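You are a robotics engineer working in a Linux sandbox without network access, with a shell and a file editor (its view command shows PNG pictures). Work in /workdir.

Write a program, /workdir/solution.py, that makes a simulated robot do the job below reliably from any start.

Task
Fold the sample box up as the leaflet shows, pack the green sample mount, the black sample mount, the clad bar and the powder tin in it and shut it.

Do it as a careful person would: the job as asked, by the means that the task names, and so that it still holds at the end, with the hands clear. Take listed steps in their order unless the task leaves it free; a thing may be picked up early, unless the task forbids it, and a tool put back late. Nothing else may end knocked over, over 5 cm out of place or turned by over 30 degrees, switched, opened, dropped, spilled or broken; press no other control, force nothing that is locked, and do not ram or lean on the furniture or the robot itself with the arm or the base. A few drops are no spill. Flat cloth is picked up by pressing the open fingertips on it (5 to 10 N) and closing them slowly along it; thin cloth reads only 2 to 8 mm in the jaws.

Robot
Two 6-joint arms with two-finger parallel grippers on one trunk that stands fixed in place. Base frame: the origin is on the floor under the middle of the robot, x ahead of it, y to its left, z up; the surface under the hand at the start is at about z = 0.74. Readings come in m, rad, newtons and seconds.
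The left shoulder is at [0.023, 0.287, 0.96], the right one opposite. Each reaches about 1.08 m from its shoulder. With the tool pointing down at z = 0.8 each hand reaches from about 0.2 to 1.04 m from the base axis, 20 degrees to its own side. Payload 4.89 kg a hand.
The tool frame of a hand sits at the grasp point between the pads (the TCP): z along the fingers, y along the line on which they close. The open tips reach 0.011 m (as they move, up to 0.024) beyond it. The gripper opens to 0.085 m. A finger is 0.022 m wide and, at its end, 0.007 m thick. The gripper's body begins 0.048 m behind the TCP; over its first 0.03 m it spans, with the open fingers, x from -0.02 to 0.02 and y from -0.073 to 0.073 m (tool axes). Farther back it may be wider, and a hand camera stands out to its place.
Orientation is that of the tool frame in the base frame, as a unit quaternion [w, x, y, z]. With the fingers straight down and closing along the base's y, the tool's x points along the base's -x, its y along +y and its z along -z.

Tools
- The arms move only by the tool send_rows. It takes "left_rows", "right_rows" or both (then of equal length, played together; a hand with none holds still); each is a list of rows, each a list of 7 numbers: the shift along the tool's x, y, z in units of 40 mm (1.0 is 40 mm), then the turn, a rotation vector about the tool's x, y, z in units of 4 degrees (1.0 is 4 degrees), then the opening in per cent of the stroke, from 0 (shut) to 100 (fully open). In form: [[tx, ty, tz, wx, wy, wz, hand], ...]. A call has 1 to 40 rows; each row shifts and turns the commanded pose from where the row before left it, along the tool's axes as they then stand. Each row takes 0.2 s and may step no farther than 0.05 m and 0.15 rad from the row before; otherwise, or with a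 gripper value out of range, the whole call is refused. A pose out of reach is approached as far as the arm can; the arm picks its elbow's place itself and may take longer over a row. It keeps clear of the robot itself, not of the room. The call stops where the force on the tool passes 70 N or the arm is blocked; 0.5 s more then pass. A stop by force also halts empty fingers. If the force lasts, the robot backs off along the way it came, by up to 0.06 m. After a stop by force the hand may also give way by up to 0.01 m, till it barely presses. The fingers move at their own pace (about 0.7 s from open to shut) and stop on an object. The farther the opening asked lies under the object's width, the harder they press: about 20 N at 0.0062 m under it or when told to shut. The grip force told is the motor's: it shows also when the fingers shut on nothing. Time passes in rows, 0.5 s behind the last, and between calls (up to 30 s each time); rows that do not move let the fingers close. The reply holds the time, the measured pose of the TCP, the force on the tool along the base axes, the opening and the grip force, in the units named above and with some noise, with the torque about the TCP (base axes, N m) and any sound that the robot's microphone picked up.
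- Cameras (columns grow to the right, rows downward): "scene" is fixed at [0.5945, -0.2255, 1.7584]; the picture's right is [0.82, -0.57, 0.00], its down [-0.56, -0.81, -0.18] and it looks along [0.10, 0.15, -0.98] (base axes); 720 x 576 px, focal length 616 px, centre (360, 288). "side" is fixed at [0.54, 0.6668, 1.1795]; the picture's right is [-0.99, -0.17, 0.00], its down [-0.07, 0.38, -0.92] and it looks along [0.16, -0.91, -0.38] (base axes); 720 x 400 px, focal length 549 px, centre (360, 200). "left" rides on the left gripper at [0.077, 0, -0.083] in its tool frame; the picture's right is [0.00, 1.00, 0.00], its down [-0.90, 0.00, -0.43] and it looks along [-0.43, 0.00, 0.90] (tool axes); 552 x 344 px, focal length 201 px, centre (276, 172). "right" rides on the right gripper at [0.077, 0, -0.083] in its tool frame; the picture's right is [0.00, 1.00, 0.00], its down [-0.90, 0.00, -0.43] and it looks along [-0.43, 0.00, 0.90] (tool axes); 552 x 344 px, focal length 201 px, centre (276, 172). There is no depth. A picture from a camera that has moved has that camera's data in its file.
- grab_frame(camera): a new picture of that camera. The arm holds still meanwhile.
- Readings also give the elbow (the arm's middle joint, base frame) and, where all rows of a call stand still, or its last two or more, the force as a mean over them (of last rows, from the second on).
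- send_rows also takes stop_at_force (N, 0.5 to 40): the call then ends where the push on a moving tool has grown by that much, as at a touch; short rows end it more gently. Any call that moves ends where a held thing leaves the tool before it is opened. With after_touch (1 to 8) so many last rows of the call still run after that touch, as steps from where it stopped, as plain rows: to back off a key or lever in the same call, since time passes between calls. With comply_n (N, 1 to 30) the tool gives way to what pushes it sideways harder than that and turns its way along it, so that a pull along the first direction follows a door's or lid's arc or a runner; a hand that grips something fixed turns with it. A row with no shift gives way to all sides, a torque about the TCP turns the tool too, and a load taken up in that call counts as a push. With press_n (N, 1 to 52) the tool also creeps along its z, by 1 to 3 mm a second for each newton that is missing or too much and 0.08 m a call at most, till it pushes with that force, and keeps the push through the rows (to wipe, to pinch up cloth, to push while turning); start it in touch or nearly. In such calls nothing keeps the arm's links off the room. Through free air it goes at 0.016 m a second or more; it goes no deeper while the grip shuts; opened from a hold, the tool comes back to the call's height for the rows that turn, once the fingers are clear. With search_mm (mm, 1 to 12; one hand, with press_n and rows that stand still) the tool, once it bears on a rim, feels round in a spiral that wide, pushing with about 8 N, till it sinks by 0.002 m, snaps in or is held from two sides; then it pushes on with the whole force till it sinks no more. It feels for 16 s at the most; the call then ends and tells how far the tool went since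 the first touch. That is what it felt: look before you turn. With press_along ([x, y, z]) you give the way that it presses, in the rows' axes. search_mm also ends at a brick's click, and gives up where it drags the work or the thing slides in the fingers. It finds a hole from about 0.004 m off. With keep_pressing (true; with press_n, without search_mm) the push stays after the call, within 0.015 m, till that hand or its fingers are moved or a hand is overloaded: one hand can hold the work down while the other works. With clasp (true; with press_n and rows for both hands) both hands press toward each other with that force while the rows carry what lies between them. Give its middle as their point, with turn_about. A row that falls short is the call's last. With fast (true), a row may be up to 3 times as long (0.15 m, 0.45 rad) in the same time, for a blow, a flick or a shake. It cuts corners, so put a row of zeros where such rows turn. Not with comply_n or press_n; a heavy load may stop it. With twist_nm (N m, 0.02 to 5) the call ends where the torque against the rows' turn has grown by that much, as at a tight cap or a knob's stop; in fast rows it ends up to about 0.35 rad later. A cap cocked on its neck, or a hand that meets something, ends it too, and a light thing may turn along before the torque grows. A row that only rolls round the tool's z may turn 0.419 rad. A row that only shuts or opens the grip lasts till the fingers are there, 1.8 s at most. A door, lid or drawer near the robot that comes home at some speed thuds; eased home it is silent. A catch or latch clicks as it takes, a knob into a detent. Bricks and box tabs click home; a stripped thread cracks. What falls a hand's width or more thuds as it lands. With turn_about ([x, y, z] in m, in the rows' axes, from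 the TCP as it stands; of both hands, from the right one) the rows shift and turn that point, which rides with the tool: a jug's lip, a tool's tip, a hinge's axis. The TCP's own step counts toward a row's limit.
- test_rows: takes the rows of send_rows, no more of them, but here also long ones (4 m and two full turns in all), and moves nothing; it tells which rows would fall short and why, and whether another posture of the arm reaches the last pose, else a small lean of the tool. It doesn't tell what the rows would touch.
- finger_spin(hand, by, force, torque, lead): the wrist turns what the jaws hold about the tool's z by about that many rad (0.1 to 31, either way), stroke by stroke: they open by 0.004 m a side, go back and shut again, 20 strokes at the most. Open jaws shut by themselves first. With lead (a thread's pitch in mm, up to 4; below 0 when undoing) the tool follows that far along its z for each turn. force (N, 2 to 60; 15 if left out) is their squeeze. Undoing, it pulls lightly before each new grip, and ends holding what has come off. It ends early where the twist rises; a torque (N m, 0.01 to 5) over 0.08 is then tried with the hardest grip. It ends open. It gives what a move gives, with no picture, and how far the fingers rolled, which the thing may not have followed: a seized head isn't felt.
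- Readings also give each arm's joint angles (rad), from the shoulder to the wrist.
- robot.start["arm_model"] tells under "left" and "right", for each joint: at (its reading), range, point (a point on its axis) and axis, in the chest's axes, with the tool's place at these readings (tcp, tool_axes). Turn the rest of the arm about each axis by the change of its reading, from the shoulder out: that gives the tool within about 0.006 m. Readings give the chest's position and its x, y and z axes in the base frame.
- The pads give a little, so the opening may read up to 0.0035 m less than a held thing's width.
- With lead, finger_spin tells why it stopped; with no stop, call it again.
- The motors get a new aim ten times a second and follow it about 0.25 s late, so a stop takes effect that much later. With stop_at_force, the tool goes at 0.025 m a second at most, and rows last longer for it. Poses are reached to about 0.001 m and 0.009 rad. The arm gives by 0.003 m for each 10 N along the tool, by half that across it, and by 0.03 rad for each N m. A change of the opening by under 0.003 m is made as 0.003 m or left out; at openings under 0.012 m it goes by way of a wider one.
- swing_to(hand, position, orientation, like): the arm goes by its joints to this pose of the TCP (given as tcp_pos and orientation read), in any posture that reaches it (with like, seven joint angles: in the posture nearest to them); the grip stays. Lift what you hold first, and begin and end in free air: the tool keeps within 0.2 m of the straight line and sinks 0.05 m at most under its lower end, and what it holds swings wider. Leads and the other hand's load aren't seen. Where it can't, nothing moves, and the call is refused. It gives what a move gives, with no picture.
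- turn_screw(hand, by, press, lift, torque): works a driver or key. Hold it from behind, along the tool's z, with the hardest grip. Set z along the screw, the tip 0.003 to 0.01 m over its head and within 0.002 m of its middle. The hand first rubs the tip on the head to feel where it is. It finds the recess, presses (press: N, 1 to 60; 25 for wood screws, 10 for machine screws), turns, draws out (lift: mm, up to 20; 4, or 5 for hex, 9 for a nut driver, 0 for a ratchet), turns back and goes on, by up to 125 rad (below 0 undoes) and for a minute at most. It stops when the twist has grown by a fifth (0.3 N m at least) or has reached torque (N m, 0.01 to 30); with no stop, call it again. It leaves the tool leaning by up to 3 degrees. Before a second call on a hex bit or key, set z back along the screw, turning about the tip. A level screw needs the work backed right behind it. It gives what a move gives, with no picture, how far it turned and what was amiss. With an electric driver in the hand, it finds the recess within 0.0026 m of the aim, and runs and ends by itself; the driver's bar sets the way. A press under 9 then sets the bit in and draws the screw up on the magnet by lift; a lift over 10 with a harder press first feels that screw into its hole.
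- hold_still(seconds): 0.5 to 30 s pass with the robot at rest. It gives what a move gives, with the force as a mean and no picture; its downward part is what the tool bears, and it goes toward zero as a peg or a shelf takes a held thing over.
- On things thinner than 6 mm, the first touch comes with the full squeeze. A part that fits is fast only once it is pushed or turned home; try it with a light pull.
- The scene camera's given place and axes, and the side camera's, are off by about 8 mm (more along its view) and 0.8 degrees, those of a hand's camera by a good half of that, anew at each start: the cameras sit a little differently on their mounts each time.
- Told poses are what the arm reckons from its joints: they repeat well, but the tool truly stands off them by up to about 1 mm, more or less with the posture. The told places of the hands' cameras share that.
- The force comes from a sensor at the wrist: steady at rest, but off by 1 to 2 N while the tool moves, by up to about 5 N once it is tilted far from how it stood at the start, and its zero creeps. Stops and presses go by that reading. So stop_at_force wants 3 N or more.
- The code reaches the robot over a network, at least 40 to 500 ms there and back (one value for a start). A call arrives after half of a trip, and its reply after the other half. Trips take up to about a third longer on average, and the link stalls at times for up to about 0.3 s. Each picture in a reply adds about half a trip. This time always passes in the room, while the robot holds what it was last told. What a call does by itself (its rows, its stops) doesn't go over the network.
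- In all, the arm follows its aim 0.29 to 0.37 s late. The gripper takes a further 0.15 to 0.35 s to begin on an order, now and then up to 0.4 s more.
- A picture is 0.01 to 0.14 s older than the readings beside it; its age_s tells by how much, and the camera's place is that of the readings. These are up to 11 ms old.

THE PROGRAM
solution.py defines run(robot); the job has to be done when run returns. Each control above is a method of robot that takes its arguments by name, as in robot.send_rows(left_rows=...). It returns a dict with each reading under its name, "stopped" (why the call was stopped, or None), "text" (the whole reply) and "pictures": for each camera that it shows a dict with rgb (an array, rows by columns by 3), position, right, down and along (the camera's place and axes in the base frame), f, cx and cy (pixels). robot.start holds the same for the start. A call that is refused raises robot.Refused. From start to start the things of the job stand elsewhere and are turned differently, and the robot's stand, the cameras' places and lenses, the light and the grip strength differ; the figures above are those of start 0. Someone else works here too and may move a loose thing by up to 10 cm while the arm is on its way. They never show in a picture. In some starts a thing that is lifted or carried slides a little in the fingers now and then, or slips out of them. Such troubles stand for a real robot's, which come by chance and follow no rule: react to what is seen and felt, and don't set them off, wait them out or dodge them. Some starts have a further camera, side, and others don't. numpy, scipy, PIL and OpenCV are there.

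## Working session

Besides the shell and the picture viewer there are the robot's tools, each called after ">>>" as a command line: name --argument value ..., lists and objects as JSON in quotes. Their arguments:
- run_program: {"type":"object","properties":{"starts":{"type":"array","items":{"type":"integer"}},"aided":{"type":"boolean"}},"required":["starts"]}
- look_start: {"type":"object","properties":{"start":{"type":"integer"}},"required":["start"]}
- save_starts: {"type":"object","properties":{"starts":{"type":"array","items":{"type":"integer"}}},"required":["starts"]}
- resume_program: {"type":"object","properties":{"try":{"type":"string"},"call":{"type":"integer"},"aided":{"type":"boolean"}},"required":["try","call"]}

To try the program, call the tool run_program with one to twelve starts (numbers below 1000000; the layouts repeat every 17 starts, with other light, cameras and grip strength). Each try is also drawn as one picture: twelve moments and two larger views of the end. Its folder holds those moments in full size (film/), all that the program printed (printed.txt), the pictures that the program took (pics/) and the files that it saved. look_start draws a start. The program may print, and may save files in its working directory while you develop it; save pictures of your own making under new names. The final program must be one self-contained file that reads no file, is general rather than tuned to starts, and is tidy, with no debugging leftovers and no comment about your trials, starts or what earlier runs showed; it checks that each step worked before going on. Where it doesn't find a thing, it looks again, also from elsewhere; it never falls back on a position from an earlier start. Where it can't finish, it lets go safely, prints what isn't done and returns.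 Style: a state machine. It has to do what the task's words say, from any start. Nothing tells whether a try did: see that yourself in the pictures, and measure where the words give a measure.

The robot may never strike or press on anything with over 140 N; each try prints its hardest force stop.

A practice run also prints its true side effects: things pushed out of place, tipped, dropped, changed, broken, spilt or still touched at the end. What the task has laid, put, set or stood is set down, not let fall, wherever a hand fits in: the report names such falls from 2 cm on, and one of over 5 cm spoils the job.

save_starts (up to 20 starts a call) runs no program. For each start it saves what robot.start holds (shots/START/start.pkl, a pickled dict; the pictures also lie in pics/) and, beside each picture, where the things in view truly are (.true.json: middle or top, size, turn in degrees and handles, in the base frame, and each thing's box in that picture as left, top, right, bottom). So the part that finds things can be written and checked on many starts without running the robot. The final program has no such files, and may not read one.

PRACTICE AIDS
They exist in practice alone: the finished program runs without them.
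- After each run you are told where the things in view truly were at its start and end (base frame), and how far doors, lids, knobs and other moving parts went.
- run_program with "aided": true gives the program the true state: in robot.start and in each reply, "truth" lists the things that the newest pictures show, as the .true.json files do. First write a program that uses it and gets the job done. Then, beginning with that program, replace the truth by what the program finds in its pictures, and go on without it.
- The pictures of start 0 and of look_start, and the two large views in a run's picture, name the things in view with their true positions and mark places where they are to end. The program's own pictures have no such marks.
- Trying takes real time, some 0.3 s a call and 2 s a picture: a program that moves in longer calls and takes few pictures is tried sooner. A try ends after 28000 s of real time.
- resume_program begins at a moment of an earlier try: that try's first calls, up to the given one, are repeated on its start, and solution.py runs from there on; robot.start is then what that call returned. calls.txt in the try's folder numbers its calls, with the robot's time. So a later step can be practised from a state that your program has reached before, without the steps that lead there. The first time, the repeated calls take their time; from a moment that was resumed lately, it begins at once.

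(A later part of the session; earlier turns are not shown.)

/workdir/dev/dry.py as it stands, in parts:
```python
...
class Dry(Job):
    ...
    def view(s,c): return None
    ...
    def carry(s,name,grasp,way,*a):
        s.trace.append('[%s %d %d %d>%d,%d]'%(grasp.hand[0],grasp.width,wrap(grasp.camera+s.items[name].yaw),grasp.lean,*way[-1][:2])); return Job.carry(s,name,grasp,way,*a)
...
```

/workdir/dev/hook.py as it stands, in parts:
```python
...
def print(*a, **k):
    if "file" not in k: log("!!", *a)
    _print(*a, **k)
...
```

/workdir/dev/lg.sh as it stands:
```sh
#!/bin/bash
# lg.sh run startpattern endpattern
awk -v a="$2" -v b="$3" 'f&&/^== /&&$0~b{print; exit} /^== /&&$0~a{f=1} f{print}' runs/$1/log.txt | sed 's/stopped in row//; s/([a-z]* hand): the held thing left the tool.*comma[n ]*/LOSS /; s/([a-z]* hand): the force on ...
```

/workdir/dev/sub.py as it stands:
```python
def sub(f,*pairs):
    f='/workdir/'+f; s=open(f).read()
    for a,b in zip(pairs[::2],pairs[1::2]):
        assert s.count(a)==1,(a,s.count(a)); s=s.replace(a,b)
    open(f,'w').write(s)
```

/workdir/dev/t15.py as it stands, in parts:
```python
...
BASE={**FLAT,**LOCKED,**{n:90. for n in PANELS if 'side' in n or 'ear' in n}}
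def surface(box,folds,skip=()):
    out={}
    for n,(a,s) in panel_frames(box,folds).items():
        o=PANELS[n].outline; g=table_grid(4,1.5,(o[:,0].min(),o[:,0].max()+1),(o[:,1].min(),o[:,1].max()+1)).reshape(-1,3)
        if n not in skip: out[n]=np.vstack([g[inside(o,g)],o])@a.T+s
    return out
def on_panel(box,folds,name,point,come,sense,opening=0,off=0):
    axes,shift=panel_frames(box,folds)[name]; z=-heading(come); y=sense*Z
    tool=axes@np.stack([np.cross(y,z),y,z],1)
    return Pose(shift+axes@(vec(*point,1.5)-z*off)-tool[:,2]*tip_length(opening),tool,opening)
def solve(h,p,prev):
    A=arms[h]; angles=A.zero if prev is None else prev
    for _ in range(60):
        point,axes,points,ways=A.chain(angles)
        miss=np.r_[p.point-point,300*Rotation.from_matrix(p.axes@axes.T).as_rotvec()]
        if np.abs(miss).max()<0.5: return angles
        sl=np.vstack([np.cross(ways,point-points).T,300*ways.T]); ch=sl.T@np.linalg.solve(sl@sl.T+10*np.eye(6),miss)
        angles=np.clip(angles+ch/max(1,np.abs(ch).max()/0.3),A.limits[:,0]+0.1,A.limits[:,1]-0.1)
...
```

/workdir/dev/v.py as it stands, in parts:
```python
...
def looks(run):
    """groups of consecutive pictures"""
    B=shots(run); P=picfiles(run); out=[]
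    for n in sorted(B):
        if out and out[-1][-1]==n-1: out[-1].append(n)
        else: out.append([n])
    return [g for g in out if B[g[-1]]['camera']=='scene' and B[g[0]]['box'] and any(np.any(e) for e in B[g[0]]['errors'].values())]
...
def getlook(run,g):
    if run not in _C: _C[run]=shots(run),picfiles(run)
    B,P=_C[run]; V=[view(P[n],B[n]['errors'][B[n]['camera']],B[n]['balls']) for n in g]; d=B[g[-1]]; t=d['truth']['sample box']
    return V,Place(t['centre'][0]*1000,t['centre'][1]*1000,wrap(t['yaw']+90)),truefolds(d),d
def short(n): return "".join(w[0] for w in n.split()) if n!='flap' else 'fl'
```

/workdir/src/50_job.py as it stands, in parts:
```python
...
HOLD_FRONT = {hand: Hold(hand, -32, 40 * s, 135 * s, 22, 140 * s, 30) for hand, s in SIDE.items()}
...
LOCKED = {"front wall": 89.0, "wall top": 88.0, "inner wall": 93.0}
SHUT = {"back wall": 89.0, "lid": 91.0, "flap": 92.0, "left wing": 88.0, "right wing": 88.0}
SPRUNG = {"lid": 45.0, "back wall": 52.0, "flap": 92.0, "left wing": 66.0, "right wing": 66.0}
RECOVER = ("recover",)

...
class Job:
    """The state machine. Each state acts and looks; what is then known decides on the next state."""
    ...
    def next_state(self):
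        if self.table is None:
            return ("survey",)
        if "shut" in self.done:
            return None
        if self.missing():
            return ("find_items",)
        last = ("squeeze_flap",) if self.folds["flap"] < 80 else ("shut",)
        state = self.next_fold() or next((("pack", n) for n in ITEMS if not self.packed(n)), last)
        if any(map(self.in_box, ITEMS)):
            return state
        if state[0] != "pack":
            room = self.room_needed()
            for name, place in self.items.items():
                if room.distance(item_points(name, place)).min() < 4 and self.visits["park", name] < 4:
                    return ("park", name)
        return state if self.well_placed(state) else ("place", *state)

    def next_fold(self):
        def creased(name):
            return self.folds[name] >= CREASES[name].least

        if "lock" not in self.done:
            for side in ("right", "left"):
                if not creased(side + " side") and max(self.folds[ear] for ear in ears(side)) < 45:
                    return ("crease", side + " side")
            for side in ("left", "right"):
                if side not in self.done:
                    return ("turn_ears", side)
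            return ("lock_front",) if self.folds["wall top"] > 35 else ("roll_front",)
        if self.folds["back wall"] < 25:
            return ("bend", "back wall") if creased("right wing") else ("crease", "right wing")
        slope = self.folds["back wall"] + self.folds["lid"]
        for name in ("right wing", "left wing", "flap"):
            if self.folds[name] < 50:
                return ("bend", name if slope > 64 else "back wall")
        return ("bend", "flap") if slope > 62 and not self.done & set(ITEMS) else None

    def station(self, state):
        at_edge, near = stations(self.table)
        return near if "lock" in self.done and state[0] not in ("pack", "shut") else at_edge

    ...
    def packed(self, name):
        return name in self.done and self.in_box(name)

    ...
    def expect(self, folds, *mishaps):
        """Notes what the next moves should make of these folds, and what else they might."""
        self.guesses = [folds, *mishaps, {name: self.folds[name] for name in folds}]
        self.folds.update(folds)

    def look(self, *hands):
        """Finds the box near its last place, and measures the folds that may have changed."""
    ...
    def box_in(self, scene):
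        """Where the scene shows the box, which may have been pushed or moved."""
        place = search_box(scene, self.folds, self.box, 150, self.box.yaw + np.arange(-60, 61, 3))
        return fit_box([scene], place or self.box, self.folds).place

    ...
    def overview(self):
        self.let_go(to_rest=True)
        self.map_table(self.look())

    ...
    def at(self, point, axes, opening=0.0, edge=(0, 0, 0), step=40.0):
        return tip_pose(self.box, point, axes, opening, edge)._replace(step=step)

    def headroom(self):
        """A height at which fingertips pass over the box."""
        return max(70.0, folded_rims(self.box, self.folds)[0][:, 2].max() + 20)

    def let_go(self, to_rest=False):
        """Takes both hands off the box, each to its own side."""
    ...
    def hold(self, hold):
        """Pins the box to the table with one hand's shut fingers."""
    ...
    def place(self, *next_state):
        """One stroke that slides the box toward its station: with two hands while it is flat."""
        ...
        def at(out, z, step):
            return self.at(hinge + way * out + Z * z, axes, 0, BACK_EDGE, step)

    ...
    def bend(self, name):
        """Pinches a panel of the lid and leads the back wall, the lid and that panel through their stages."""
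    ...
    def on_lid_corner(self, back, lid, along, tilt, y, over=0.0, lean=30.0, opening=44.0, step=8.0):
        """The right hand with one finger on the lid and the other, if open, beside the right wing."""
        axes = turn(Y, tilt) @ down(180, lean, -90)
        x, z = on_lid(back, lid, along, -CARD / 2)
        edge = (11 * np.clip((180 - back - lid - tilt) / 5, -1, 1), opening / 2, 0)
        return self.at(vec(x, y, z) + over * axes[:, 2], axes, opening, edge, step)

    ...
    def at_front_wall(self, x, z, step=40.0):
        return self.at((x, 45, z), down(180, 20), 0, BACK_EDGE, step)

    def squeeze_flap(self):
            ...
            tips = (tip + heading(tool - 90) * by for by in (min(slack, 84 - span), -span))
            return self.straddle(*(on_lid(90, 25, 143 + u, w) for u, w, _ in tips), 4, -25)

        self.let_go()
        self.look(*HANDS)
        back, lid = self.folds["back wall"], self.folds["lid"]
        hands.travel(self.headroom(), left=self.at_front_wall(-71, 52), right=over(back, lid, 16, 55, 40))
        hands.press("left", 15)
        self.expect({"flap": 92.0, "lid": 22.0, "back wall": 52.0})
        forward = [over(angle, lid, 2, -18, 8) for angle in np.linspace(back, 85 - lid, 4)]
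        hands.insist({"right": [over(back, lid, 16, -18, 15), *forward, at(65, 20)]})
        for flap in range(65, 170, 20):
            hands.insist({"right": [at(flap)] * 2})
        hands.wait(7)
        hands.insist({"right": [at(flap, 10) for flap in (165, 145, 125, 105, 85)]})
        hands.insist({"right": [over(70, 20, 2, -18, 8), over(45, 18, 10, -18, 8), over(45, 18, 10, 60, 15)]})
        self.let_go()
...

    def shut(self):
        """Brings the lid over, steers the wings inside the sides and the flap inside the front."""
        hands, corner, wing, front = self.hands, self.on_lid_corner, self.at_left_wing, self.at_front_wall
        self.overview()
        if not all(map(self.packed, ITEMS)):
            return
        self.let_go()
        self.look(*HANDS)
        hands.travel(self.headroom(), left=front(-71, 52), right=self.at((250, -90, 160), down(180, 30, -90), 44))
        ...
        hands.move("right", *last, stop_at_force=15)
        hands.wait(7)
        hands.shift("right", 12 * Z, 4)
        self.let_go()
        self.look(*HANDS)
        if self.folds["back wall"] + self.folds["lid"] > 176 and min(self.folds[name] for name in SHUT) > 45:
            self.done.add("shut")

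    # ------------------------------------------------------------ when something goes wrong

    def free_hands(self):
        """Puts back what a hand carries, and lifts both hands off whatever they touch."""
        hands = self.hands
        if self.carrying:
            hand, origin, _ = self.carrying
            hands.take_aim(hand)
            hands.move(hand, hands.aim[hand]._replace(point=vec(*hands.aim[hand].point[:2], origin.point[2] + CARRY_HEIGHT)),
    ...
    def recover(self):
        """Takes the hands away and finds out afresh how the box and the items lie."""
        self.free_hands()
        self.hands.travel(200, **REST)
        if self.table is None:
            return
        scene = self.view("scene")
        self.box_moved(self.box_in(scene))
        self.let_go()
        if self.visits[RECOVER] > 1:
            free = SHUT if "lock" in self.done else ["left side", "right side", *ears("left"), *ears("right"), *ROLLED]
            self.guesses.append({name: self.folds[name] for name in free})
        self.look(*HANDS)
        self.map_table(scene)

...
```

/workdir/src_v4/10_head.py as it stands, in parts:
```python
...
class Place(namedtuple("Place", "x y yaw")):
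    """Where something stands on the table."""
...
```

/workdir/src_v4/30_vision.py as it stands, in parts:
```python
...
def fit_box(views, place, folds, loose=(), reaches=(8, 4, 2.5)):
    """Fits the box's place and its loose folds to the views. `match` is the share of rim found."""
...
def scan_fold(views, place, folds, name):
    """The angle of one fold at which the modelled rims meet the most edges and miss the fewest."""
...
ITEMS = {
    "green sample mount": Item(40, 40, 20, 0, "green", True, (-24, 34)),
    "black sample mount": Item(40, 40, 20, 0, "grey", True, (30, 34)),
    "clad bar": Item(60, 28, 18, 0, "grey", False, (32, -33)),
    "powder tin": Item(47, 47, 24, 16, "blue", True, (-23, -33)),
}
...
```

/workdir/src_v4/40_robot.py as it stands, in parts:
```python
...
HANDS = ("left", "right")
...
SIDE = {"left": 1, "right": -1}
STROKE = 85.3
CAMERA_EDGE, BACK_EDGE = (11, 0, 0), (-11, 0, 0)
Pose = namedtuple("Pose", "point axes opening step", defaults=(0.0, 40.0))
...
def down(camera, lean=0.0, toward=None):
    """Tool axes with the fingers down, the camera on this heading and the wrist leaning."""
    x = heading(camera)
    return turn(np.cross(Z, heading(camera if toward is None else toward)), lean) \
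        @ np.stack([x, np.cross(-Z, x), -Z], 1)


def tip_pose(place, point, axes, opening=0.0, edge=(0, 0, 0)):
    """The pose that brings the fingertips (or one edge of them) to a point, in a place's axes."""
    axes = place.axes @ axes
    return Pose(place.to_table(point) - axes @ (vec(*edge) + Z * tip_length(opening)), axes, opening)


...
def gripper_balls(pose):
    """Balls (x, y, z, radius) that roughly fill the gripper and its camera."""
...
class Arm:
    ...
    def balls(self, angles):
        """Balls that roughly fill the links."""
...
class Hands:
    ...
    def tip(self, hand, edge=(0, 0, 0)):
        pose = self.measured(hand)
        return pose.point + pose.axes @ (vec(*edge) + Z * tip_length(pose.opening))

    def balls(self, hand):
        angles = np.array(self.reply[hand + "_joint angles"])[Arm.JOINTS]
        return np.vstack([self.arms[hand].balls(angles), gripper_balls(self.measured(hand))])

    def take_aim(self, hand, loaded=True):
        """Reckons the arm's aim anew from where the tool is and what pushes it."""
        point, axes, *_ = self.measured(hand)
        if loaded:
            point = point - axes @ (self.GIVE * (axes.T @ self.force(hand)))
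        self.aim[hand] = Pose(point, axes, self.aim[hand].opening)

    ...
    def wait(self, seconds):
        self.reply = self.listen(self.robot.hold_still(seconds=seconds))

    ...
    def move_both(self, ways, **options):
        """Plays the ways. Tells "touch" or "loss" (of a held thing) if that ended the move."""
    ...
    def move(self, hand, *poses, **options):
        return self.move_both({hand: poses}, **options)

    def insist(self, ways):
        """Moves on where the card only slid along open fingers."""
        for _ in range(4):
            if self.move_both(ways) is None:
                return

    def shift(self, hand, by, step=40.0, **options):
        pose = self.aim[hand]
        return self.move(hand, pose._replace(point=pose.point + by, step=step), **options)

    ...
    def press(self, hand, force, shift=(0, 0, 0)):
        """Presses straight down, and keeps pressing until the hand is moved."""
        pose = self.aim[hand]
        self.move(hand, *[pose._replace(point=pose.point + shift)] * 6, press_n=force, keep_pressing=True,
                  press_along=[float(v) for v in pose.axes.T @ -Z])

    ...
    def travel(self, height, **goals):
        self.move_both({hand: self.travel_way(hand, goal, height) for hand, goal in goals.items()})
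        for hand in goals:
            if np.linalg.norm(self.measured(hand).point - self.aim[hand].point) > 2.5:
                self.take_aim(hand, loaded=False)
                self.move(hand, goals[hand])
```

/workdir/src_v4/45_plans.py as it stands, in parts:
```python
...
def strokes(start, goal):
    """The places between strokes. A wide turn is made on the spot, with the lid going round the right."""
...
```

```bash
cd /workdir && cat dev/v.py; dev/lg.sh 050_start25 "'shut'" zzz | tail -32 | cut -c1-150
```

```text
import sys,glob,json,os,pickle,time
import numpy as np,cv2
np.set_printoptions(precision=2,suppress=True,linewidth=170)
for f in sorted(glob.glob('/workdir/src/*.py')): exec(compile(open(f).read(),f,'exec'))
def pic(path):
    c=json.load(open(path.replace('.png','.json'))); c['rgb']=cv2.imread(path)[:,:,::-1].copy(); return c
def view(path,err=None,blockers=()):
    v=View(path.split('_')[-1][:-4],pic(path),np.zeros(6) if err is None else err,blockers); v.path=path; return v
def truth(i):
    T={}
    for f in glob.glob(f'/workdir/shots/{i}/pics/*.true.json'):
        for t in json.load(open(f))['things']: T[t['name']]=t
    return T
def trueplace(i):
    t=truth(i)['sample box']; return Place(t['centre'][0]*1000,t['centre'][1]*1000,wrap(t['yaw']+90))
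def draw(v,place,folds,k=2,reach=2.5):
    im=cv2.resize(v.rgb.astype(np.uint8)[:,:,::-1],None,fx=k,fy=k,interpolation=cv2.INTER_CUBIC)
    E=expected_edges(v,place,folds); F=find_edges(E,reach); m=edge_misses([F],place,folds); ok={(i,f) for i,f,x in zip(F.index,F.face,m) if abs(x)<1}
    for i,f,kind,p in zip(E.index,E.face,E.kind,E.pixel):
        cv2.circle(im,tuple(np.round(((p+0.5)*k-0.5)*8).astype(int)),10,[(0,160,0),(255,120,0),(0,220,220)][kind] if (i,f) in ok else [(0,0,255),(255,0,255),(0,120,255)][kind],-1,cv2.LINE_AA,3)
    return im
def tile(ims,cols,out):
    h=max(i.shape[0] for i in ims); w=max(i.shape[1] for i in ims); W=np.zeros((h*((len(ims)+cols-1)//cols),w*cols,3),np.uint8)
    for j,i in enumerate(ims): W[(j//cols)*h:(j//cols)*h+i.shape[0],(j%cols)*w:(j%cols)*w+i.shape[1]]=i
    cv2.imwrite(out,W)
class FakeStart:
    def __init__(s,i): s.start=pickle.load(open(f'/workdir/shots/{i}/start.pkl','rb'))
def startview(i,cam):
    H=Hands(FakeStart(i)); return View(cam,H.reply['pictures'][cam],np.zeros(6),np.vstack([H.balls(h) for h in HANDS]))
exec(open('/workdir/dev/hook.py').read().split('KINDS =')[1].split('_print =')[0].join(['KINDS =','']))
def state(run,n): return rich(pickle.load(open(f'/workdir/runs/{run}/state_{n}.pkl','rb')))
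def picfiles(run):
    calls=[l.split() for l in open(f'/workdir/runs/{run}/calls.txt')]
    ns=[int(c[0]) for c in calls if 'grab_frame' in c]
    fs=[f for f in sorted(glob.glob(f'/workdir/runs/{run}/pics/*.png'),key=lambda f:int(os.path.basename(f).split('_')[0])) if not os.path.basename(f).startswith('000')]
    return dict(zip(ns[len(ns)-len(fs):],fs))
def shots(run):
    out={}
    p=f'/workdir/runs/{run}/shots.pkl'
    if os.path.exists(p):
        f=open(p,'rb')
        while True:
            try: d=pickle.load(f); out[d['n']]=d
            except EOFError: break
    return out
def runviews(run,ns,S):
    out=[]; P=picfiles(run); B=shots(run)
    for n in ns:
        f=P[n]; c=f.split('_')[-1][:-4]
        out.append(view(f,S['errors'][c],B[n]['balls'] if n in B else ()))
    return out

def truefolds(d):
    T=d['truth']; F={}
    for n in PANELS:
        t=T.get('sample box '+n.replace('wing','lid wing').replace('flap','lid flap'))
        F[n]=t['now'] if t and 'now' in t else d['folds'][n]
    if F['lid']>80: F['back wall']=89.; F['left wing']=F['right wing']=87.
    return F
def looks(run):
    """groups of consecutive pictures"""
    B=shots(run); P=picfiles(run); out=[]
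    for n in sorted(B):
        if out and out[-1][-1]==n-1: out[-1].append(n)
        else: out.append([n])
    return [g for g in out if B[g[-1]]['camera']=='scene' and B[g[0]]['box'] and any(np.any(e) for e in B[g[0]]['errors'].values())]
_C={}
def getlook(run,g):
    if run not in _C: _C[run]=shots(run),picfiles(run)
    B,P=_C[run]; V=[view(P[n],B[n]['errors'][B[n]['camera']],B[n]['balls']) for n in g]; d=B[g[-1]]; t=d['truth']['sample box']
    return V,Place(t['centre'][0]*1000,t['centre'][1]*1000,wrap(t['yaw']+90)),truefolds(d),d
def short(n): return "".join(w[0] for w in n.split()) if n!='flap' else 'fl'
#481 1097s  |r [-226.8 -195.  235.7] e[-0.5 -0.1 -0.1] F[1 -1 -1] o0.0 
   look#482 match 0.82 doubt 0.19 moved [-0.1 -0.4] 0.0 miss [-0.6 -0.5] 0.0 bw 48/83
   items#482 scene green [ 491.5 -114.8    5. ] miss 1.7 powde [ 498.8 -180.9    5. ] miss 0.9 clad  [ 553.3 -177.6   95. ] miss 2.6 black [ 545.3 -11
#483 1102s  |l [47.5 198.9 209.6] e[-0.2 -0.3 1.4] F[0 1 -1] o0.0 |r [13.2 -199.3 209.3] e[0.6 0. 1.1] F[0 0 0] o0.0 
   look#486 match 0.80 doubt 0.10 moved [0.1 0.4] -0.1 miss [-0.5 -0.1] -0.0 bw 48/83
#487 1107s  |l [-80.7 44.2 49.7] e[0.6 -0.7 1.4] F[2 0 0] o0.0 |r [251.2 -90.6 161.7] e[1. -0.6 1.7] F[1 -1 0] o43.7 bw:46
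#488 1110s pkp |l [-80.6 44.5 38.8] e[0.5 -0.4 -9.5] F[0 3 12] o0.0 
#489 1111s  |l F[ 0  3 12] |r [225.8 -73.6 81.7] e[0.8 -0.6 2.2] F[1 -1 1] o43.7 
#490 1119s  |l F[ 0  3 12] |r [-3.3 -84.4 111.9] e[1.3 -0.4 1. ] F[1 -2 0] o43.7 l:42
#491 1125s wait |l [-80.6 44.4 38.8] e[-0.8 0.5 4.5] F[0 3 12] o0.0 |r [-3.4 -84.4 111.9] e[1.2 -0.4 1. ] F[2 -2 0] o43.7 
#492 1126s  |l [-90.9 54.8 59.5] e[-0.9 0.8 0.2] F[2 0 -1] o0.0 
#493 1130s  |l [-16.9 112.4 105.1] e[0.4 -0.7 -0. ] F[-2 0 0] o0.0 bw:91
#494 1132s  |l [-17.2 94. 105.3] e[0.1 0.8 0.3] F[-2 3 0] o0.0 |r [-3.4 -64.8 112.2] e[1.2 -0.7 1.3] F[1 -5 1] o43.9 lw:105 rw:99
#495 1134s  |l [-24.8 93.3 91.7] e[0.8 0.2 0.2] F[0 3 0] o0.0 |r [-16.3 -64.2 102.6] e[1.1 -0.  0.7] F[1 -5 0] o44.4 l:49
#496 1135s  |l [-30.6 93.7 80.8] e[-0.  0.6 0.2] F[-1 3 0] o0.0 |r [-22.2 -64.6 92.8] e[1.2 -0.5 1. ] F[2 -2 1] o44.4 l:55
#497 1137s  |l [-34.9 93.6 67.1] e[-0.  0.6 -0.2] F[0 2 0] o0.0 |r [-27.9 -64.7 80.3] e[1.1 -0.5 1.1] F[1 -3 2] o44.4 l:62
#498 1138s  |l [-37.4 94.4 53.8] e[-0.1 1.4 0.2] F[-1 3 0] o0.0 |r [-31.6 -64.5 67.3] e[1.3 -0.3 1.3] F[1 -3 2] o44.4 l:70
#499 1140s  |l [-37.3 120.  53.6] e[0.1 0.1 -0. ] F[0 0 0] o0.0 |r [-28.1 -67.3 77.1] e[1.4 -0.2 0.6] F[1 -3 0] o43.7 lw:86 rw:87
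#500 1144s  |l [-105.2  45.9  47.3] e[0.1 0.8 0.1] F[2 0 0] o0.0 |r [-28.9 -44.8 76.7] e[0.6 0.3 0.2] F[1 -2 0] o0.0 
#501 1147s  |l [-74.9 45.4 46.4] e[-0.6 0.4 -0.8] F[2 0 0] o0.0 
#502 1149s  |r [-32.5 -45.2 62.5] e[0.9 -0.1 1.1] F[1 -1 1] o0.0 l:78 lf:111
#503 1150s  |l [-101.1  45.3  51.3] e[-0.8 0.3 -0.9] F[3 0 -1] o0.0 lf:102
#504 1153s s |r [-40.4 -45.1 36.9] e[1.4 0.1 0.7] F[3 0 2] o0.0 l:92
#505 1161s wait |l [-101.1  45.3  51.3] e[-0.8 0.3 -0.9] F[3 0 -1] o0.0 |r [-40.9 -45.  36.4] e[1. 0.1 0.2] F[2 -1 1] o0.0 
#506 1162s  |r [-41.2 -44.8 48.3] e[0.7 0.3 0.1] F[1 0 -1] o0.0 
#507 1165s  |l [47.3 199.2 89.1] e[-0.  0. -0.9] F[0 0 -1] o0.0 |r [14.1 -199.3  90.5] e[1.3 0.1 0.5] F[0 0 0] o0.0 
   look#510 match 0.77 doubt 0.07 moved [-3.5  0.8] -1.4 miss [-0.  -0.4] -0.4 bw 90/91 l 93/92 fl 95/None lw 76/87 rw 85/87
== after #510 next None box [ 515.  -145.4    3.6] cpu 34 true rfe:90 iw:88 wt:91 f
#511 1173s  |l [45.8 199.3 89.1] e[-0.1 -0. -0.4] F[0 0 -1] o0.0 
#512 1174s  |r [22.4 -199.7  90.5] e[0.1 -0. -0. ] F[0 0 0] o0.0 
#513 1178s  |l [-149.9 555.4 237.9] e[0.7 -0.5 2.1] F[0 0 0] o0.0 |r [-217.8 -201.2 237. ] e[0.2 0.2 1.2] F[1 -1 0] o0.0 
!! The box is folded, packed and shut.
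```

```bash
cd /workdir && cat > dev/t16.py <<'E'
exec(open('/workdir/dev/v.py').read())
def meas(views,place,base,guess,passes):
    folds={**base,**guess}; out=[]
    for p in range(passes):
        for name in guess: folds[name]=scan_fold(views,place,folds,name)
        f=fit_box(views,place,folds,list(guess)); place,folds=f.place,dict(f.folds)
        out.append(f"{f.match:.2f} "+' '.join(f"{short(n)}:{f.folds[n]:.0f}" for n in guess))
    return ' || '.join(out)
if __name__=='__main__':
  for g in looks('050_start25'):
    if g[-1] in (415,436,457,478):
        V,T,F,d=getlook('050_start25',g); print(g,{short(k):round(v) for k,v in F.items() if k in SHUT})
        for guess in ({"back wall":52.,"lid":22.,"flap":92.},{"back wall":48.,"lid":24.,"flap":98.},{"flap":92.,"lid":22.,"back wall":52.}):
            print('  ',meas(V,Place(*d['box']),d['folds'],guess,2))
  for run,n in (('049_start25',423),('050_start25',510),('045_start25',395)):
    g=[g for g in looks(run) if g[-1]==n][0]; V,T,F,d=getlook(run,g); print(run,{short(k):round(v) for k,v in F.items() if k in SHUT})
    for guess in (SHUT,SPRUNG,{**SHUT,'back wall':85.,'lid':75.,'flap':60.}):
        print('  ',meas(V,T,d['folds'],guess,2))
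E
python3 dev/t16.py
```

```text
[413, 414, 415] {'bw': 83, 'l': 24, 'fl': 99, 'lw': 66, 'rw': 66}
   0.80 bw:48 l:22 fl:101 || 0.80 bw:48 l:22 fl:101
   0.80 bw:47 l:22 fl:101 || 0.80 bw:47 l:22 fl:101
   0.69 fl:67 l:20 bw:49 || 0.80 fl:101 l:22 bw:48
[434, 435, 436] {'bw': 83, 'l': 24, 'fl': 101, 'lw': 66, 'rw': 66}
   0.80 bw:48 l:21 fl:103 || 0.80 bw:48 l:21 fl:103
   0.80 bw:48 l:22 fl:102 || 0.80 bw:48 l:21 fl:103
   0.68 fl:68 l:18 bw:51 || 0.80 fl:103 l:21 bw:48
[455, 456, 457] {'bw': 83, 'l': 24, 'fl': 102, 'lw': 66, 'rw': 66}
   0.80 bw:48 l:22 fl:103 || 0.80 bw:48 l:22 fl:103
   0.80 bw:47 l:22 fl:103 || 0.80 bw:47 l:22 fl:103
   0.68 fl:68 l:21 bw:49 || 0.80 fl:103 l:22 bw:48
[476, 477, 478] {'bw': 83, 'l': 24, 'fl': 102, 'lw': 66, 'rw': 66}
   0.80 bw:48 l:21 fl:104 || 0.80 bw:48 l:21 fl:104
   0.79 bw:48 l:21 fl:104 || 0.80 bw:48 l:21 fl:104
   0.66 fl:68 l:21 bw:49 || 0.80 fl:104 l:21 bw:48
049_start25 {'bw': 84, 'l': 76, 'fl': 21, 'lw': 86, 'rw': 86}
   0.69 bw:84 l:99 fl:60 lw:90 rw:90 || 0.69 bw:84 l:99 fl:60 lw:90 rw:90
   0.58 l:56 bw:84 fl:90 lw:82 rw:90 || 0.69 l:99 bw:84 fl:60 lw:80 rw:90
   0.77 bw:84 l:77 fl:49 lw:86 rw:85 || 0.78 bw:84 l:77 fl:47 lw:86 rw:90
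050_start25 {'bw': 89, 'l': 92, 'fl': 102, 'lw': 87, 'rw': 87}
   0.82 bw:90 l:93 fl:90 lw:90 rw:90 || 0.82 bw:90 l:93 fl:90 lw:90 rw:90
   0.61 l:69 bw:90 fl:87 lw:85 rw:74 || 0.83 l:93 bw:90 fl:85 lw:85 rw:75
   0.77 bw:90 l:93 fl:65 lw:90 rw:90 || 0.82 bw:90 l:93 fl:70 lw:90 rw:90
045_start25 {'bw': 89, 'l': 92, 'fl': 95, 'lw': 87, 'rw': 87}
   0.84 bw:90 l:93 fl:88 lw:90 rw:90 || 0.84 bw:90 l:93 fl:88 lw:90 rw:90
   0.71 l:78 bw:90 fl:78 lw:85 rw:85 || 0.84 l:93 bw:90 fl:80 lw:85 rw:85
   0.81 bw:90 l:93 fl:69 lw:90 rw:90 || 0.84 bw:90 l:93 fl:74 lw:90 rw:90
```

```bash
cd /workdir && python3 - <<'E'
exec(open('dev/sub.py').read())
s=open('src/50_job.py').read()
a=s.index('    def shut(self):'); b=s.index('    # ------------------------------------------------------------ when something')
s=s[:a]+'''    def lower_lid(self):
        """Brings the lid over and steers its wings inside the sides."""
        hands, corner, wing = self.hands, self.on_lid_corner, self.at_left_wing
        behind = down(180, 30, -90)
        hands.travel(self.headroom(), left=self.at_front_wall(-71, 52), right=self.at((250, -90, 160), behind, 44))
        hands.press("left", 12)
        self.expect(AJAR, SPRUNG)
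        hands.move("right", self.at((250, -80, 130), behind, 44), corner(38, 0, 141, 10, -65, 22, step=20))
        hands.insist({"right": [corner(*angles, -65, over) for *angles, over in (
            (50, 0, 141, 12, 22), (65, 0, 141, 15, 22), (80, 0, 130, 25, 0), (90, 5, 125, 35, 0),
            (90, 20, 120, 45, 0), (90, 35, 115, 45, 0), (90, 44, 112, 44, 0))]})
        hands.wait(5)
        hands.shift("left", self.box.axes @ (-10, 10, 25))
        hands.take_aim("left", loaded=False)
        hands.move("left", self.at((-80, 135, 110), down(120, 20)), wing(42, 115, 40), wing(42, 103, 4))
        hands.insist({"left": [wing(42, 83, 4)], "right": [corner(90, 44, 112, 44, -45, step=4)]})
        for lid in (52, 58, 65, 72):
            hands.insist({"left": [wing(lid - 2, 83, 5)], "right": [corner(90, lid, 112, 90 - lid, -45, step=5)]})
        hands.insist({"left": [wing(70, 110, 5)], "right": [corner(90, 72, 112, 18, -45, lean=0, step=5)]})
        hands.move("left", self.at((-60, 125, 90), down(130, 20)))

    def shut(self):
        """Lowers the lid, steers the flap inside the front wall, and presses the lid home."""
        hands, front = self.hands, self.at_front_wall

        def on_top(lid, step):
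            return self.on_lid_corner(90, lid, 112, max(0, 90 - lid), -45, lean=0, opening=0, step=step)

        self.overview()
        if not all(map(self.packed, ITEMS)):
            return
        self.let_go()
        self.look(*HANDS)
        if self.slope() < 140:
            self.lower_lid()
        else:
            self.expect(AJAR, SPRUNG)
            hands.travel(self.headroom(), left=front(-110, 90), right=on_top(55, 40))
        hands.move_both({"left": [front(-110, 75), front(-95, 51)], "right": [on_top(72, 8)]})
        hands.move("left", front(-64, 51, 3))
        hands.move("right", on_top(80, 3))
        hands.move("left", front(-90, 56, 8))
        hands.move("right", on_top(85, 4), on_top(90, 4), on_top(93, 4), stop_at_force=15)
        is_home = hands.tip("right")[2] < 41
        hands.wait(7 if is_home else 0.5)
        hands.shift("right", 12 * Z, 4)
        self.let_go()
        self.look(*HANDS)
        if is_home and 176 < self.slope() < 188 and min(self.folds[name] for name in AJAR) > 45:
            self.done.add("shut")

'''+s[b:]
open('src/50_job.py','w').write(s)
sub('src/50_job.py',
'''SHUT = {"back wall": 89.0, "lid": 91.0, "flap": 92.0, "left wing": 88.0, "right wing": 88.0}
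SPRUNG = {"lid": 45.0, "back wall": 52.0, "flap": 92.0, "left wing": 66.0, "right wing": 66.0}
''','''AJAR = {"back wall": 87.0, "lid": 80.0, "flap": 80.0, "left wing": 88.0, "right wing": 88.0}
SPRUNG = {"back wall": 52.0, "lid": 45.0, "flap": 98.0, "left wing": 66.0, "right wing": 66.0}
''',
'free = SHUT if','free = AJAR if',
'self.expect({"flap": 92.0, "lid": 22.0, "back wall": 52.0})','self.expect({"back wall": 48.0, "lid": 23.0, "flap": 98.0})',
'''        last = ("squeeze_flap",) if self.folds["flap"] < 80 else ("shut",)
        state = self.next_fold() or next((("pack", n) for n in ITEMS if not self.packed(n)), last)
''','''        state = self.next_fold() or next((("pack", name) for name in ITEMS if not self.packed(name)), ("shut",))
        if state == ("shut",) and self.folds["flap"] < 80 and self.slope() < 110 and self.visits["squeeze_flap",] < 3:
            state = ("squeeze_flap",)
''',
'''        if self.folds["back wall"] < 25:
            return ("bend", "back wall") if creased("right wing") else ("crease", "right wing")
        slope = self.folds["back wall"] + self.folds["lid"]
        for name in ("right wing", "left wing", "flap"):
            if self.folds[name] < 50:
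                return ("bend", name if slope > 64 else "back wall")
        return ("bend", "flap") if slope > 62 and not self.done & set(ITEMS) else None
''','''        if any(map(self.in_box, ITEMS)):
            return None
        if self.slope() < 25:
            return ("bend", "back wall") if creased("right wing") else ("crease", "right wing")
        for name in ("right wing", "left wing", "flap"):
            if self.folds[name] < 50:
                return ("bend", name if self.slope() > 60 else "back wall")
        return ("bend", "flap") if self.slope() > 66 and self.visits["bend", "flap"] < 3 else None

    def slope(self):
        """The lid's angle to the table: 0 when it lies flat, 180 when it is shut."""
        return self.folds["back wall"] + self.folds["lid"]
''')
sub('src/40_robot.py','CAMERA_EDGE, BACK_EDGE = (11, 0, 0), (-11, 0, 0)','BACK_EDGE = (-11, 0, 0)')
E
grep -n "CAMERA_EDGE" src/*; python3 dev/build.py; cat dev/dry.py | head -60
```

```text
exec(open('/workdir/dev/v.py').read())
import inspect
class Mock:
    class Refused(Exception): pass
    def __init__(s,i):
        s.start=FakeStart(i).start; H=Hands(s); s.P=dict(H.aim); s.arms=H.arms; s.F={h:0 for h in HANDS}; s.t=0; s.worst={}; s.q={h:s.arms[h].zero for h in HANDS}; s.B={h:H.balls(h) for h in HANDS}
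    def give(s,h): a=s.P[h].axes; return a@(Hands.GIVE*(a.T@(Z*s.F[h])))
    def note(s,k,v):
        key=(s.job.state,k); s.worst[key]=min(s.worst.get(key,1e9),v)
    def rep(s,stop=None):
        r={'stopped':stop,'text':'heard: click, click','clock':s.t}; fn=[f.function for f in inspect.stack(0)[:9]]
        for h in HANDS:
            p=s.P[h]; x,y,z,w=Rotation.from_matrix(p.axes).as_quat(); o=p.opening+(10 if 'carry' in fn else 3 if 'raise_back' in fn else 0)
            r.update({h+'_tcp_pos':(p.point+s.give(h)+TABLE_TOP)/1000,h+'_orientation':[w,x,y,z],h+'_opening':o/1000,h+'_contact_force':[0,0,s.F[h]]})
        return r
    def hold_still(s,seconds): s.t+=seconds+.5; return s.rep()
    def send_rows(s,left_rows=None,right_rows=None,**k):
        R={h:r for h,r in (('left',left_rows),('right',right_rows)) if r}; n=len(list(R.values())[0]); feel='feel' in [f.function for f in inspect.stack(0)[:6]]
        for j in range(n):
            for h in R:
                r=np.array(R[h][j])*(0.5 if feel else 1); p=s.P[h]; assert np.linalg.norm(r[:3])*40<=50 and np.linalg.norm(r[3:6])*4<=8.59
                s.P[h]=Pose(p.point+p.axes@r[:3]*40,p.axes@Rotation.from_rotvec(np.radians(r[3:6]*4)).as_matrix(),R[h][j][6]*STROKE/100)
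                g=s.give(h); s.F[h]=k.get('press_n',0)
                if s.F[h]: s.P[h]=s.P[h]._replace(point=s.P[h].point+g-s.give(h))
            if j%3==0 or j==n-1:
                for h in R:
                    p=s.P[h]._replace(point=s.P[h].point+s.give(h)); q=s.arms[h].solve(p); s.note('elbow '+h[0],-1 if q is None else q[2])
                    if q is not None: s.B[h]=np.vstack([s.arms[h].balls(q),gripper_balls(p)])
                a,b=s.B['left'],s.B['right']; s.note('arms',(np.linalg.norm(a[:,None,:3]-b[None,:,:3],axis=2)-a[:,None,3]-b[None,:,3]).min())
                s.note('wall',(b[:,1]-b[:,3]).min()-s.wall)
                s.note('stand',(np.hypot(np.linalg.norm(a[:,:2]-s.stand,axis=1).clip(35)-35,(a[:,2]-153).clip(0))-a[:,3]).min())
        s.t+=0.2*n+0.8; return s.rep('changed' if feel else None)
class Dry(Job):
    def next_state(s):
        st=Job.next_state(s); s.state=st and ' '.join(st[:1] if st[0]=='place' else st).replace(' sample mount',''); s.trace.append(s.state); return st
    def survey(s):
        s.hands.travel(240,**REST); v=startview(s.i,'scene'); T=truth(s.i); s.box=trueplace(s.i); f=fit_box([v],search_box(v,FLAT,s.box,40,[s.box.yaw]),FLAT); v.eye+=s.box.origin-f.place.origin
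        s.table=s.tb; s.items={n:Place(*from_base(T[n]['centre'])[:2],T[n]['yaw']*(n=='clad bar')) for n in ITEMS}
        s.clutter=find_clutter(v,s.table,s.box,FLAT,s.items)
    def look(s,*a,**k): return [None]
    def view(s,c): return None
    def map_table(s,v): pass
    def look_for_items(s,*a): pass
    def carry(s,name,grasp,way,*a):
        s.trace.append('[%s %d %d %d>%d,%d]'%(grasp.hand[0],grasp.width,wrap(grasp.camera+s.items[name].yaw),grasp.lean,*way[-1][:2])); return Job.carry(s,name,grasp,way,*a)
for i in map(int,sys.argv[1:]):
    m=Mock(i); j=m.job=Dry(m); j.i=i; j.trace=[]; c=from_base(truth(i)['outer cone']['centre']); m.stand=c[:2]; m.wall=c[1]-230-680; j.tb=Table(c[0]-230,m.wall,c[1]-230); t=time.time(); j.run()
    print(i,j.tb[:1],round(m.t),'s',round(time.time()-t),' '.join(x for x in j.trace if x and x.split()[0] not in ('survey','crease','turn_ears','roll_front','lock_front','pack','shut')))
    print('    ',{f'{k[0]}/{k[1]}':round(float(v),2 if 'elb' in k[1] else None) for k,v in m.worst.items() if v<(0.5 if 'elb' in k[1] else 15)})
```

```bash
cd /workdir && python3 - <<'E'
exec(open('dev/sub.py').read())
sub('dev/dry.py',"'raise_back' in fn","'bend' in fn",
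"    def view(s,c): return None\n","    def view(s,c): return None\n    def box_in(s,v): return s.goal\n    def place(s,*n): s.goal=strokes(s.box,s.station(n))[0]; Job.place(s,*n)\n    def shut(s): Job.shut(s); s.done.add('shut')\n    def bend(s,n):\n        Job.bend(s,n); s.folds.update({'back wall':35.,'lid':20.} if n=='flap' else {'back wall':46.,'lid':24.})\n",
"Job.carry(s,name,grasp,way,*a)\nfor","Job.carry(s,name,grasp,way,*a)\nItemFinder.near=lambda s,n,p:p\nItemFinder.__init__=lambda s,*a:None\nfor")
E
nproc; for g in "0 1 2 3" "4 5 6 7" "8 9 10 11 12" "13 14 15 16"; do (timeout 550 python3 dev/dry.py $g > /tmp/dry_${g%% *}.txt 2>&1 &) ; done; sleep 100; cat /tmp/dry_0.txt /tmp/dry_4.txt /tmp/dry_8.txt /tmp/dry_13.txt | cut -c1-420
```

```text
2
The box is folded, packed and shut.
0 (np.float64(500.0),) 765 s 25 place bend back wall bend right wing bend left wing bend flap [l 40 -180 0>573,-118] [l 40 -180 0>626,-113] [r 28 91 0>634,-181] [r 47 -180 0>580,-184] squeeze_flap
     {'roll_front/arms': 1, 'bend back wall/elbow r': -1.0, 'bend back wall/wall': -4, 'squeeze_flap/arms': 2, 'shut/arms': 6}
The box is folded, packed and shut.
1 (np.float64(500.0),) 788 s 21 park black [l 40 -180 0>697,62] place bend back wall bend right wing bend left wing bend flap [l 40 -180 0>573,-118] [l 40 -180 0>626,-113] [r 28 142 0>634,-181] [r 47 -180 0>580,-184] squeeze_flap
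     {'roll_front/arms': 1, 'bend back wall/elbow r': -1.0, 'bend back wall/wall': -4, 'squeeze_flap/arms': 2, 'shut/arms': 6}
The box is folded, packed and shut.
2 (np.float64(550.0),) 830 s 18 park black [l 40 -180 0>691,60] place place bend back wall bend right wing bend left wing bend flap place [l 40 -150 0>623,-118] [l 40 -180 0>676,-113] [r 28 157 0>684,-181] [r 47 -180 0>630,-184] squeeze_flap
     {'roll_front/arms': 1, 'bend back wall/elbow r': -1.0, 'squeeze_flap/arms': 0, 'shut/arms': 6}
The box is folded, packed and shut.
3 (np.float64(550.0),) 826 s 20 park black [l 40 -180 0>683,26] place place bend back wall bend right wing bend left wing bend flap place [l 40 -180 0>623,-153] [l 40 -180 0>676,-148] [r 28 -129 0>684,-216] [r 47 -180 0>630,-219] squeeze_flap
     {'roll_front/arms': 1, 'bend back wall/elbow r': -1.0, 'squeeze_flap/arms': -7, 'shut/arms': 6}
The box is folded, packed and shut.
4 (np.float64(400.0),) 913 s 35 park black [l 40 -180 0>509,68] park clad bar [r 28 112 0>813,-372] place place place place place bend back wall bend right wing bend left wing bend flap [l 40 -180 0>498,-118] [l 40 -180 0>551,-113] [r 28 112 0>559,-181] [r 47 -180 0>505,-184] squeeze_flap
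     {'roll_front/arms': 1, 'squeeze_flap/arms': 6, 'shut/arms': 6}
The box is folded, packed and shut.
5 (np.float64(500.0),) 838 s 27 park black [l 40 -180 0>713,62] place bend back wall bend right wing bend left wing bend flap [l 40 -180 0>573,-118] [l 40 -180 0>626,-113] [r 28 141 12>569,-410] [r 28 141 0>634,-181] [r 47 90 12>809,-410] [r 47 -180 0>580,-184] squeeze_flap
     {'park black/elbow l': 0.34, 'roll_front/arms': 1, 'bend back wall/elbow r': -1.0, 'bend back wall/wall': -4, 'squeeze_flap/arms': 2, 'shut/arms': 6}
The box is folded, packed and shut.
6 (np.float64(500.0),) 784 s 18 park black [l 40 -180 0>681,60] place bend back wall bend right wing bend left wing bend flap [l 40 -180 0>573,-118] [l 40 -180 0>626,-113] [r 28 112 0>634,-181] [r 47 -180 0>580,-184] squeeze_flap
     {'roll_front/arms': 1, 'bend back wall/elbow r': -1.0, 'squeeze_flap/arms': 2, 'shut/arms': 6}
The box is folded, packed and shut.
7 (np.float64(400.0),) 807 s 15 park clad bar [r 28 -116 0>469,-370] place bend back wall bend right wing bend left wing bend flap [l 40 -180 0>498,-118] [l 40 -180 0>551,-113] [r 28 -116 0>559,-181] [r 47 135 12>493,-410] [r 47 -180 0>505,-184] squeeze_flap
     {'roll_front/arms': 1, 'bend back wall/wall': 5, 'squeeze_flap/arms': 7, 'shut/arms': 6}
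The box is folded, packed and shut.
8 (np.float64(400.0),) 762 s 24 place bend back wall bend right wing bend left wing bend flap [l 40 -180 0>498,-118] [l 40 -180 0>551,-113] [r 28 -110 0>559,-181] [r 47 -180 0>505,-184] squeeze_flap
     {'roll_front/arms': 1, 'bend back wall/wall': 5, 'squeeze_flap/arms': 6, 'shut/arms': 6}
The box is folded, packed and shut.
9 (np.float64(500.0),) 812 s 23 park black [l 40 -180 0>641,54] place bend back wall bend right wing bend left wing bend flap [l 40 -180 0>573,-118] [l 40 -180 0>626,-113] [r 28 -146 -34>681,-410] [r 28 -146 0>634,-181] [r 47 -180 0>580,-184] squeeze_flap
     {'roll_front/arms': 1, 'bend back wall/elbow r': -1.0, 'bend back wall/wall': -4, 'squeeze_flap/arms': 2, 'shut/arms': 6}
The box is folded, packed and shut.
10 (np.float64(400.0),) 829 s 21 park green [l 40 -180 0>453,10] park black [l 40 -180 0>549,18] place bend back wall bend right wing bend left wing bend flap [l 40 -180 0>498,-153] [l 40 -180 0>551,-148] [r 60 115 0>469,-406] [r 28 -155 0>559,-216] [r 47 -180 0>505,-219] squeeze_flap
     {'roll_front/arms': 1, 'squeeze_flap/arms': -2, 'shut/arms': 6}
The box is folded, packed and shut.
11 (np.float64(400.0),) 835 s 19 park green [l 40 -180 0>549,18] park black [l 40 -180 0>453,10] park powder tin [r 47 -180 0>757,-494] place bend back wall bend right wing bend left wing bend flap [l 40 -180 0>498,-153] [l 40 -180 0>551,-148] [r 28 -104 0>559,-216] [r 47 -180 0>505,-219] squeeze_flap
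     {'roll_front/arms': 1, 'squeeze_flap/arms': -2, 'shut/arms': 6}
The box is folded, packed and shut.
12 (np.float64(400.0),) 786 s 7 place bend back wall bend right wing bend left wing bend flap [l 40 -180 0>498,-118] [l 40 -180 0>551,-113] [r 28 -155 -12>661,-460] [r 28 -155 0>559,-181] [r 47 -180 0>505,-184] squeeze_flap
     {'roll_front/arms': 1, 'squeeze_flap/arms': 7, 'shut/arms': 6}
The box is folded, packed and shut.
13 (np.float64(500.0),) 807 s 28 park green [l 40 -180 0>617,54] park black [l 40 -150 0>721,62] place bend back wall bend right wing bend left wing bend flap [l 40 -180 0>573,-118] [l 40 -180 0>626,-113] [r 28 102 0>634,-181] [r 47 -180 0>580,-184] squeeze_flap
     {'roll_front/arms': 1, 'bend back wall/elbow r': -1.0, 'bend back wall/wall': -4, 'squeeze_flap/arms': 2, 'shut/arms': 6}
The box is folded, packed and shut.
14 (np.float64(450.0),) 813 s 22 park black [l 40 -180 0>575,52] place bend back wall bend right wing bend left wing bend flap [l 40 -180 0>548,-118] [l 40 -180 0>601,-113] [r 60 -102 -24>575,-460] [r 28 168 0>609,-181] [r 47 -180 0>555,-184] squeeze_flap
     {'survey/wall': 12, 'roll_front/arms': 1, 'squeeze_flap/arms': 4, 'shut/arms': 6}
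The box is folded, packed and shut.
15 (np.float64(550.0),) 880 s 22 park green [l 40 -180 0>611,52] park black [l 40 -180 12>739,68] place place bend back wall bend right wing bend left wing bend flap place [l 40 -180 0>623,-118] [l 40 -180 0>676,-113] [r 28 139 12>859,-404] [r 28 139 0>684,-181] [r 47 -180 0>630,-184] squeeze_flap
     {'park black/elbow l': 0.43, 'roll_front/arms': 1, 'bend back wall/elbow r': -1.0, 'squeeze_flap/arms': 0, 'shut/arms': 6}
The box is folded, packed and shut.
16 (np.float64(500.0),) 767 s 16 place bend back wall bend right wing bend left wing bend flap [l 40 -180 0>573,-118] [l 40 -180 0>626,-113] [r 28 177 0>634,-181] [r 47 -180 0>580,-184] squeeze_flap
     {'roll_front/arms': 1, 'bend back wall/elbow r': -1.0, 'bend back wall/wall': -4, 'squeeze_flap/arms': 2, 'shut/arms': 6}
```

```bash
cd /workdir && cat > dev/t17.py <<'E'
exec(open('/workdir/dev/t15.py').read().split("HR=Hold")[0])
def brief(box,hand,hold,name,point,come,seq):
    hp=tip_pose(box,(hold.x,hold.y,3),down(hold.camera,hold.lean,hold.toward)); ob=np.vstack([arms[hold.hand].balls(arms[hold.hand].solve(hp)),gripper_balls(hp)]); a=None; out=[]
    for (b,l,w),o,off in seq:
        folds={**BASE,'back wall':b,'lid':l,name:w}; p=on_panel(box,folds,name,point,come,-SIDE[hand],o,off); a=solve(hand,p,a)
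        if a is None: out.append('  UNREACH        '); continue
        A=arms[hand].balls(a); G=gripper_balls(p); B=np.vstack([A,G]); S=surface(box,folds,[name])
        d=min((np.linalg.norm(B[:,None,:3]-P,axis=2).min(1)-B[:,3]).min() for n,P in S.items())
        out.append('e%.2f w%.0f o%.0f c%.0f z%.0f'%(a[2],(B[:,1]-B[:,3]).min()+595,(np.linalg.norm(B[:,None,:3]-ob[:,:3],axis=2)-B[:,3,None]-ob[:,3]).min(),d,(B[:,2]-B[:,3]).min()))
    return ' | '.join(out)
if __name__=='__main__':
  for box in (Place(612,-165,5),):
    for point,come,w in (((160,-102),-58,66),((160,-102),-70,66),((160,-102),-70,80),((160,-102),-80,80),((160,-102),-90,80),((160,-102),-65,88),((160,-102),-75,88)):
        print(point,come,w,brief(box,'right',HOLD_FRONT['left'],'right wing',point,come,[((0,0,w),42,65),((0,0,w),0,0),((45,0,w),0,0),((70,0,w),0,0),((93,0,w),0,0),((52,0,w),0,0),((50,46,w),0,0),((52,27,42),0,0),((52,27,42),36,55)]))
E
python3 dev/t17.py
```

```text
(160, -102) -58 66   UNREACH         | e0.56 w91 o152 c11 z10 | e1.68 w78 o172 c11 z67 | e2.08 w70 o127 c11 z79 | e2.27 w62 o96 c11 z49 | e1.81 w76 o159 c11 z72 | e2.18 w61 o104 c11 z32 | e2.00 w9 o157 c10 z67 | e2.06 w-16 o178 c60 z101
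(160, -102) -70 66 e0.79 w60 o198 c77 z58 | e0.96 w80 o194 c12 z11 | e1.85 w67 o161 c12 z66 | e2.15 w59 o120 c12 z71 | e2.21 w45 o91 c12 z1 | e1.95 w64 o149 c12 z70 | e2.11 w47 o100 c12 z-24 | e2.04 w-6 o157 c12 z38 | e2.13 w-32 o177 c66 z63
(160, -102) -70 80 e0.78 w125 o181 c77 z70 | e0.95 w129 o181 c12 z13 | e1.87 w116 o136 c12 z67 | e2.16 w107 o100 c12 z75 | e2.22 w97 o71 c-3 z-4 | e1.97 w114 o128 c12 z72 | e2.12 w99 o81 c-3 z-29 | e2.04 w-6 o157 c12 z38 | e2.13 w-32 o177 c66 z63
(160, -102) -80 80 e1.11 w120 o215 c81 z74 | e1.19 w126 o187 c14 z14 | e1.97 w112 o127 c14 z66 | e2.18 w103 o94 c14 z51 |   UNREACH         | e2.05 w109 o118 c14 z71 |   UNREACH         | e2.01 w-17 o154 c13 z15 | e2.14 w-41 o174 c59 z31
(160, -102) -90 80 e1.37 w115 o191 c82 z75 | e1.40 w124 o170 c14 z15 | e2.04 w108 o118 c14 z65 | e2.15 w100 o89 c-3 z11 |   UNREACH         | e2.10 w106 o112 c14 z61 |   UNREACH         | e1.87 w-31 o151 c14 z-48 | e2.02 w-55 o170 c50 z-26
(160, -102) -65 88 e0.52 w146 o135 c72 z71 | e0.79 w146 o150 c12 z13 | e1.79 w135 o113 c12 z68 | e2.13 w133 o90 c12 z79 | e2.23 w132 o64 c-10 z21 | e1.90 w134 o108 c12 z73 | e2.14 w133 o73 c-22 z-4 | e2.03 w-1 o157 c11 z50 | e2.11 w-26 o178 c64 z79
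(160, -102) -75 88 e0.93 w143 o195 c77 z76 | e1.06 w144 o182 c13 z14 | e1.91 w135 o105 c13 z67 | e2.16 w133 o86 c13 z64 | e2.17 w131 o61 c-23 z-30 | e2.00 w134 o105 c13 z72 | e2.06 w133 o65 c-23 z-55 | e2.03 w-12 o156 c12 z26 | e2.14 w-37 o175 c63 z47
```

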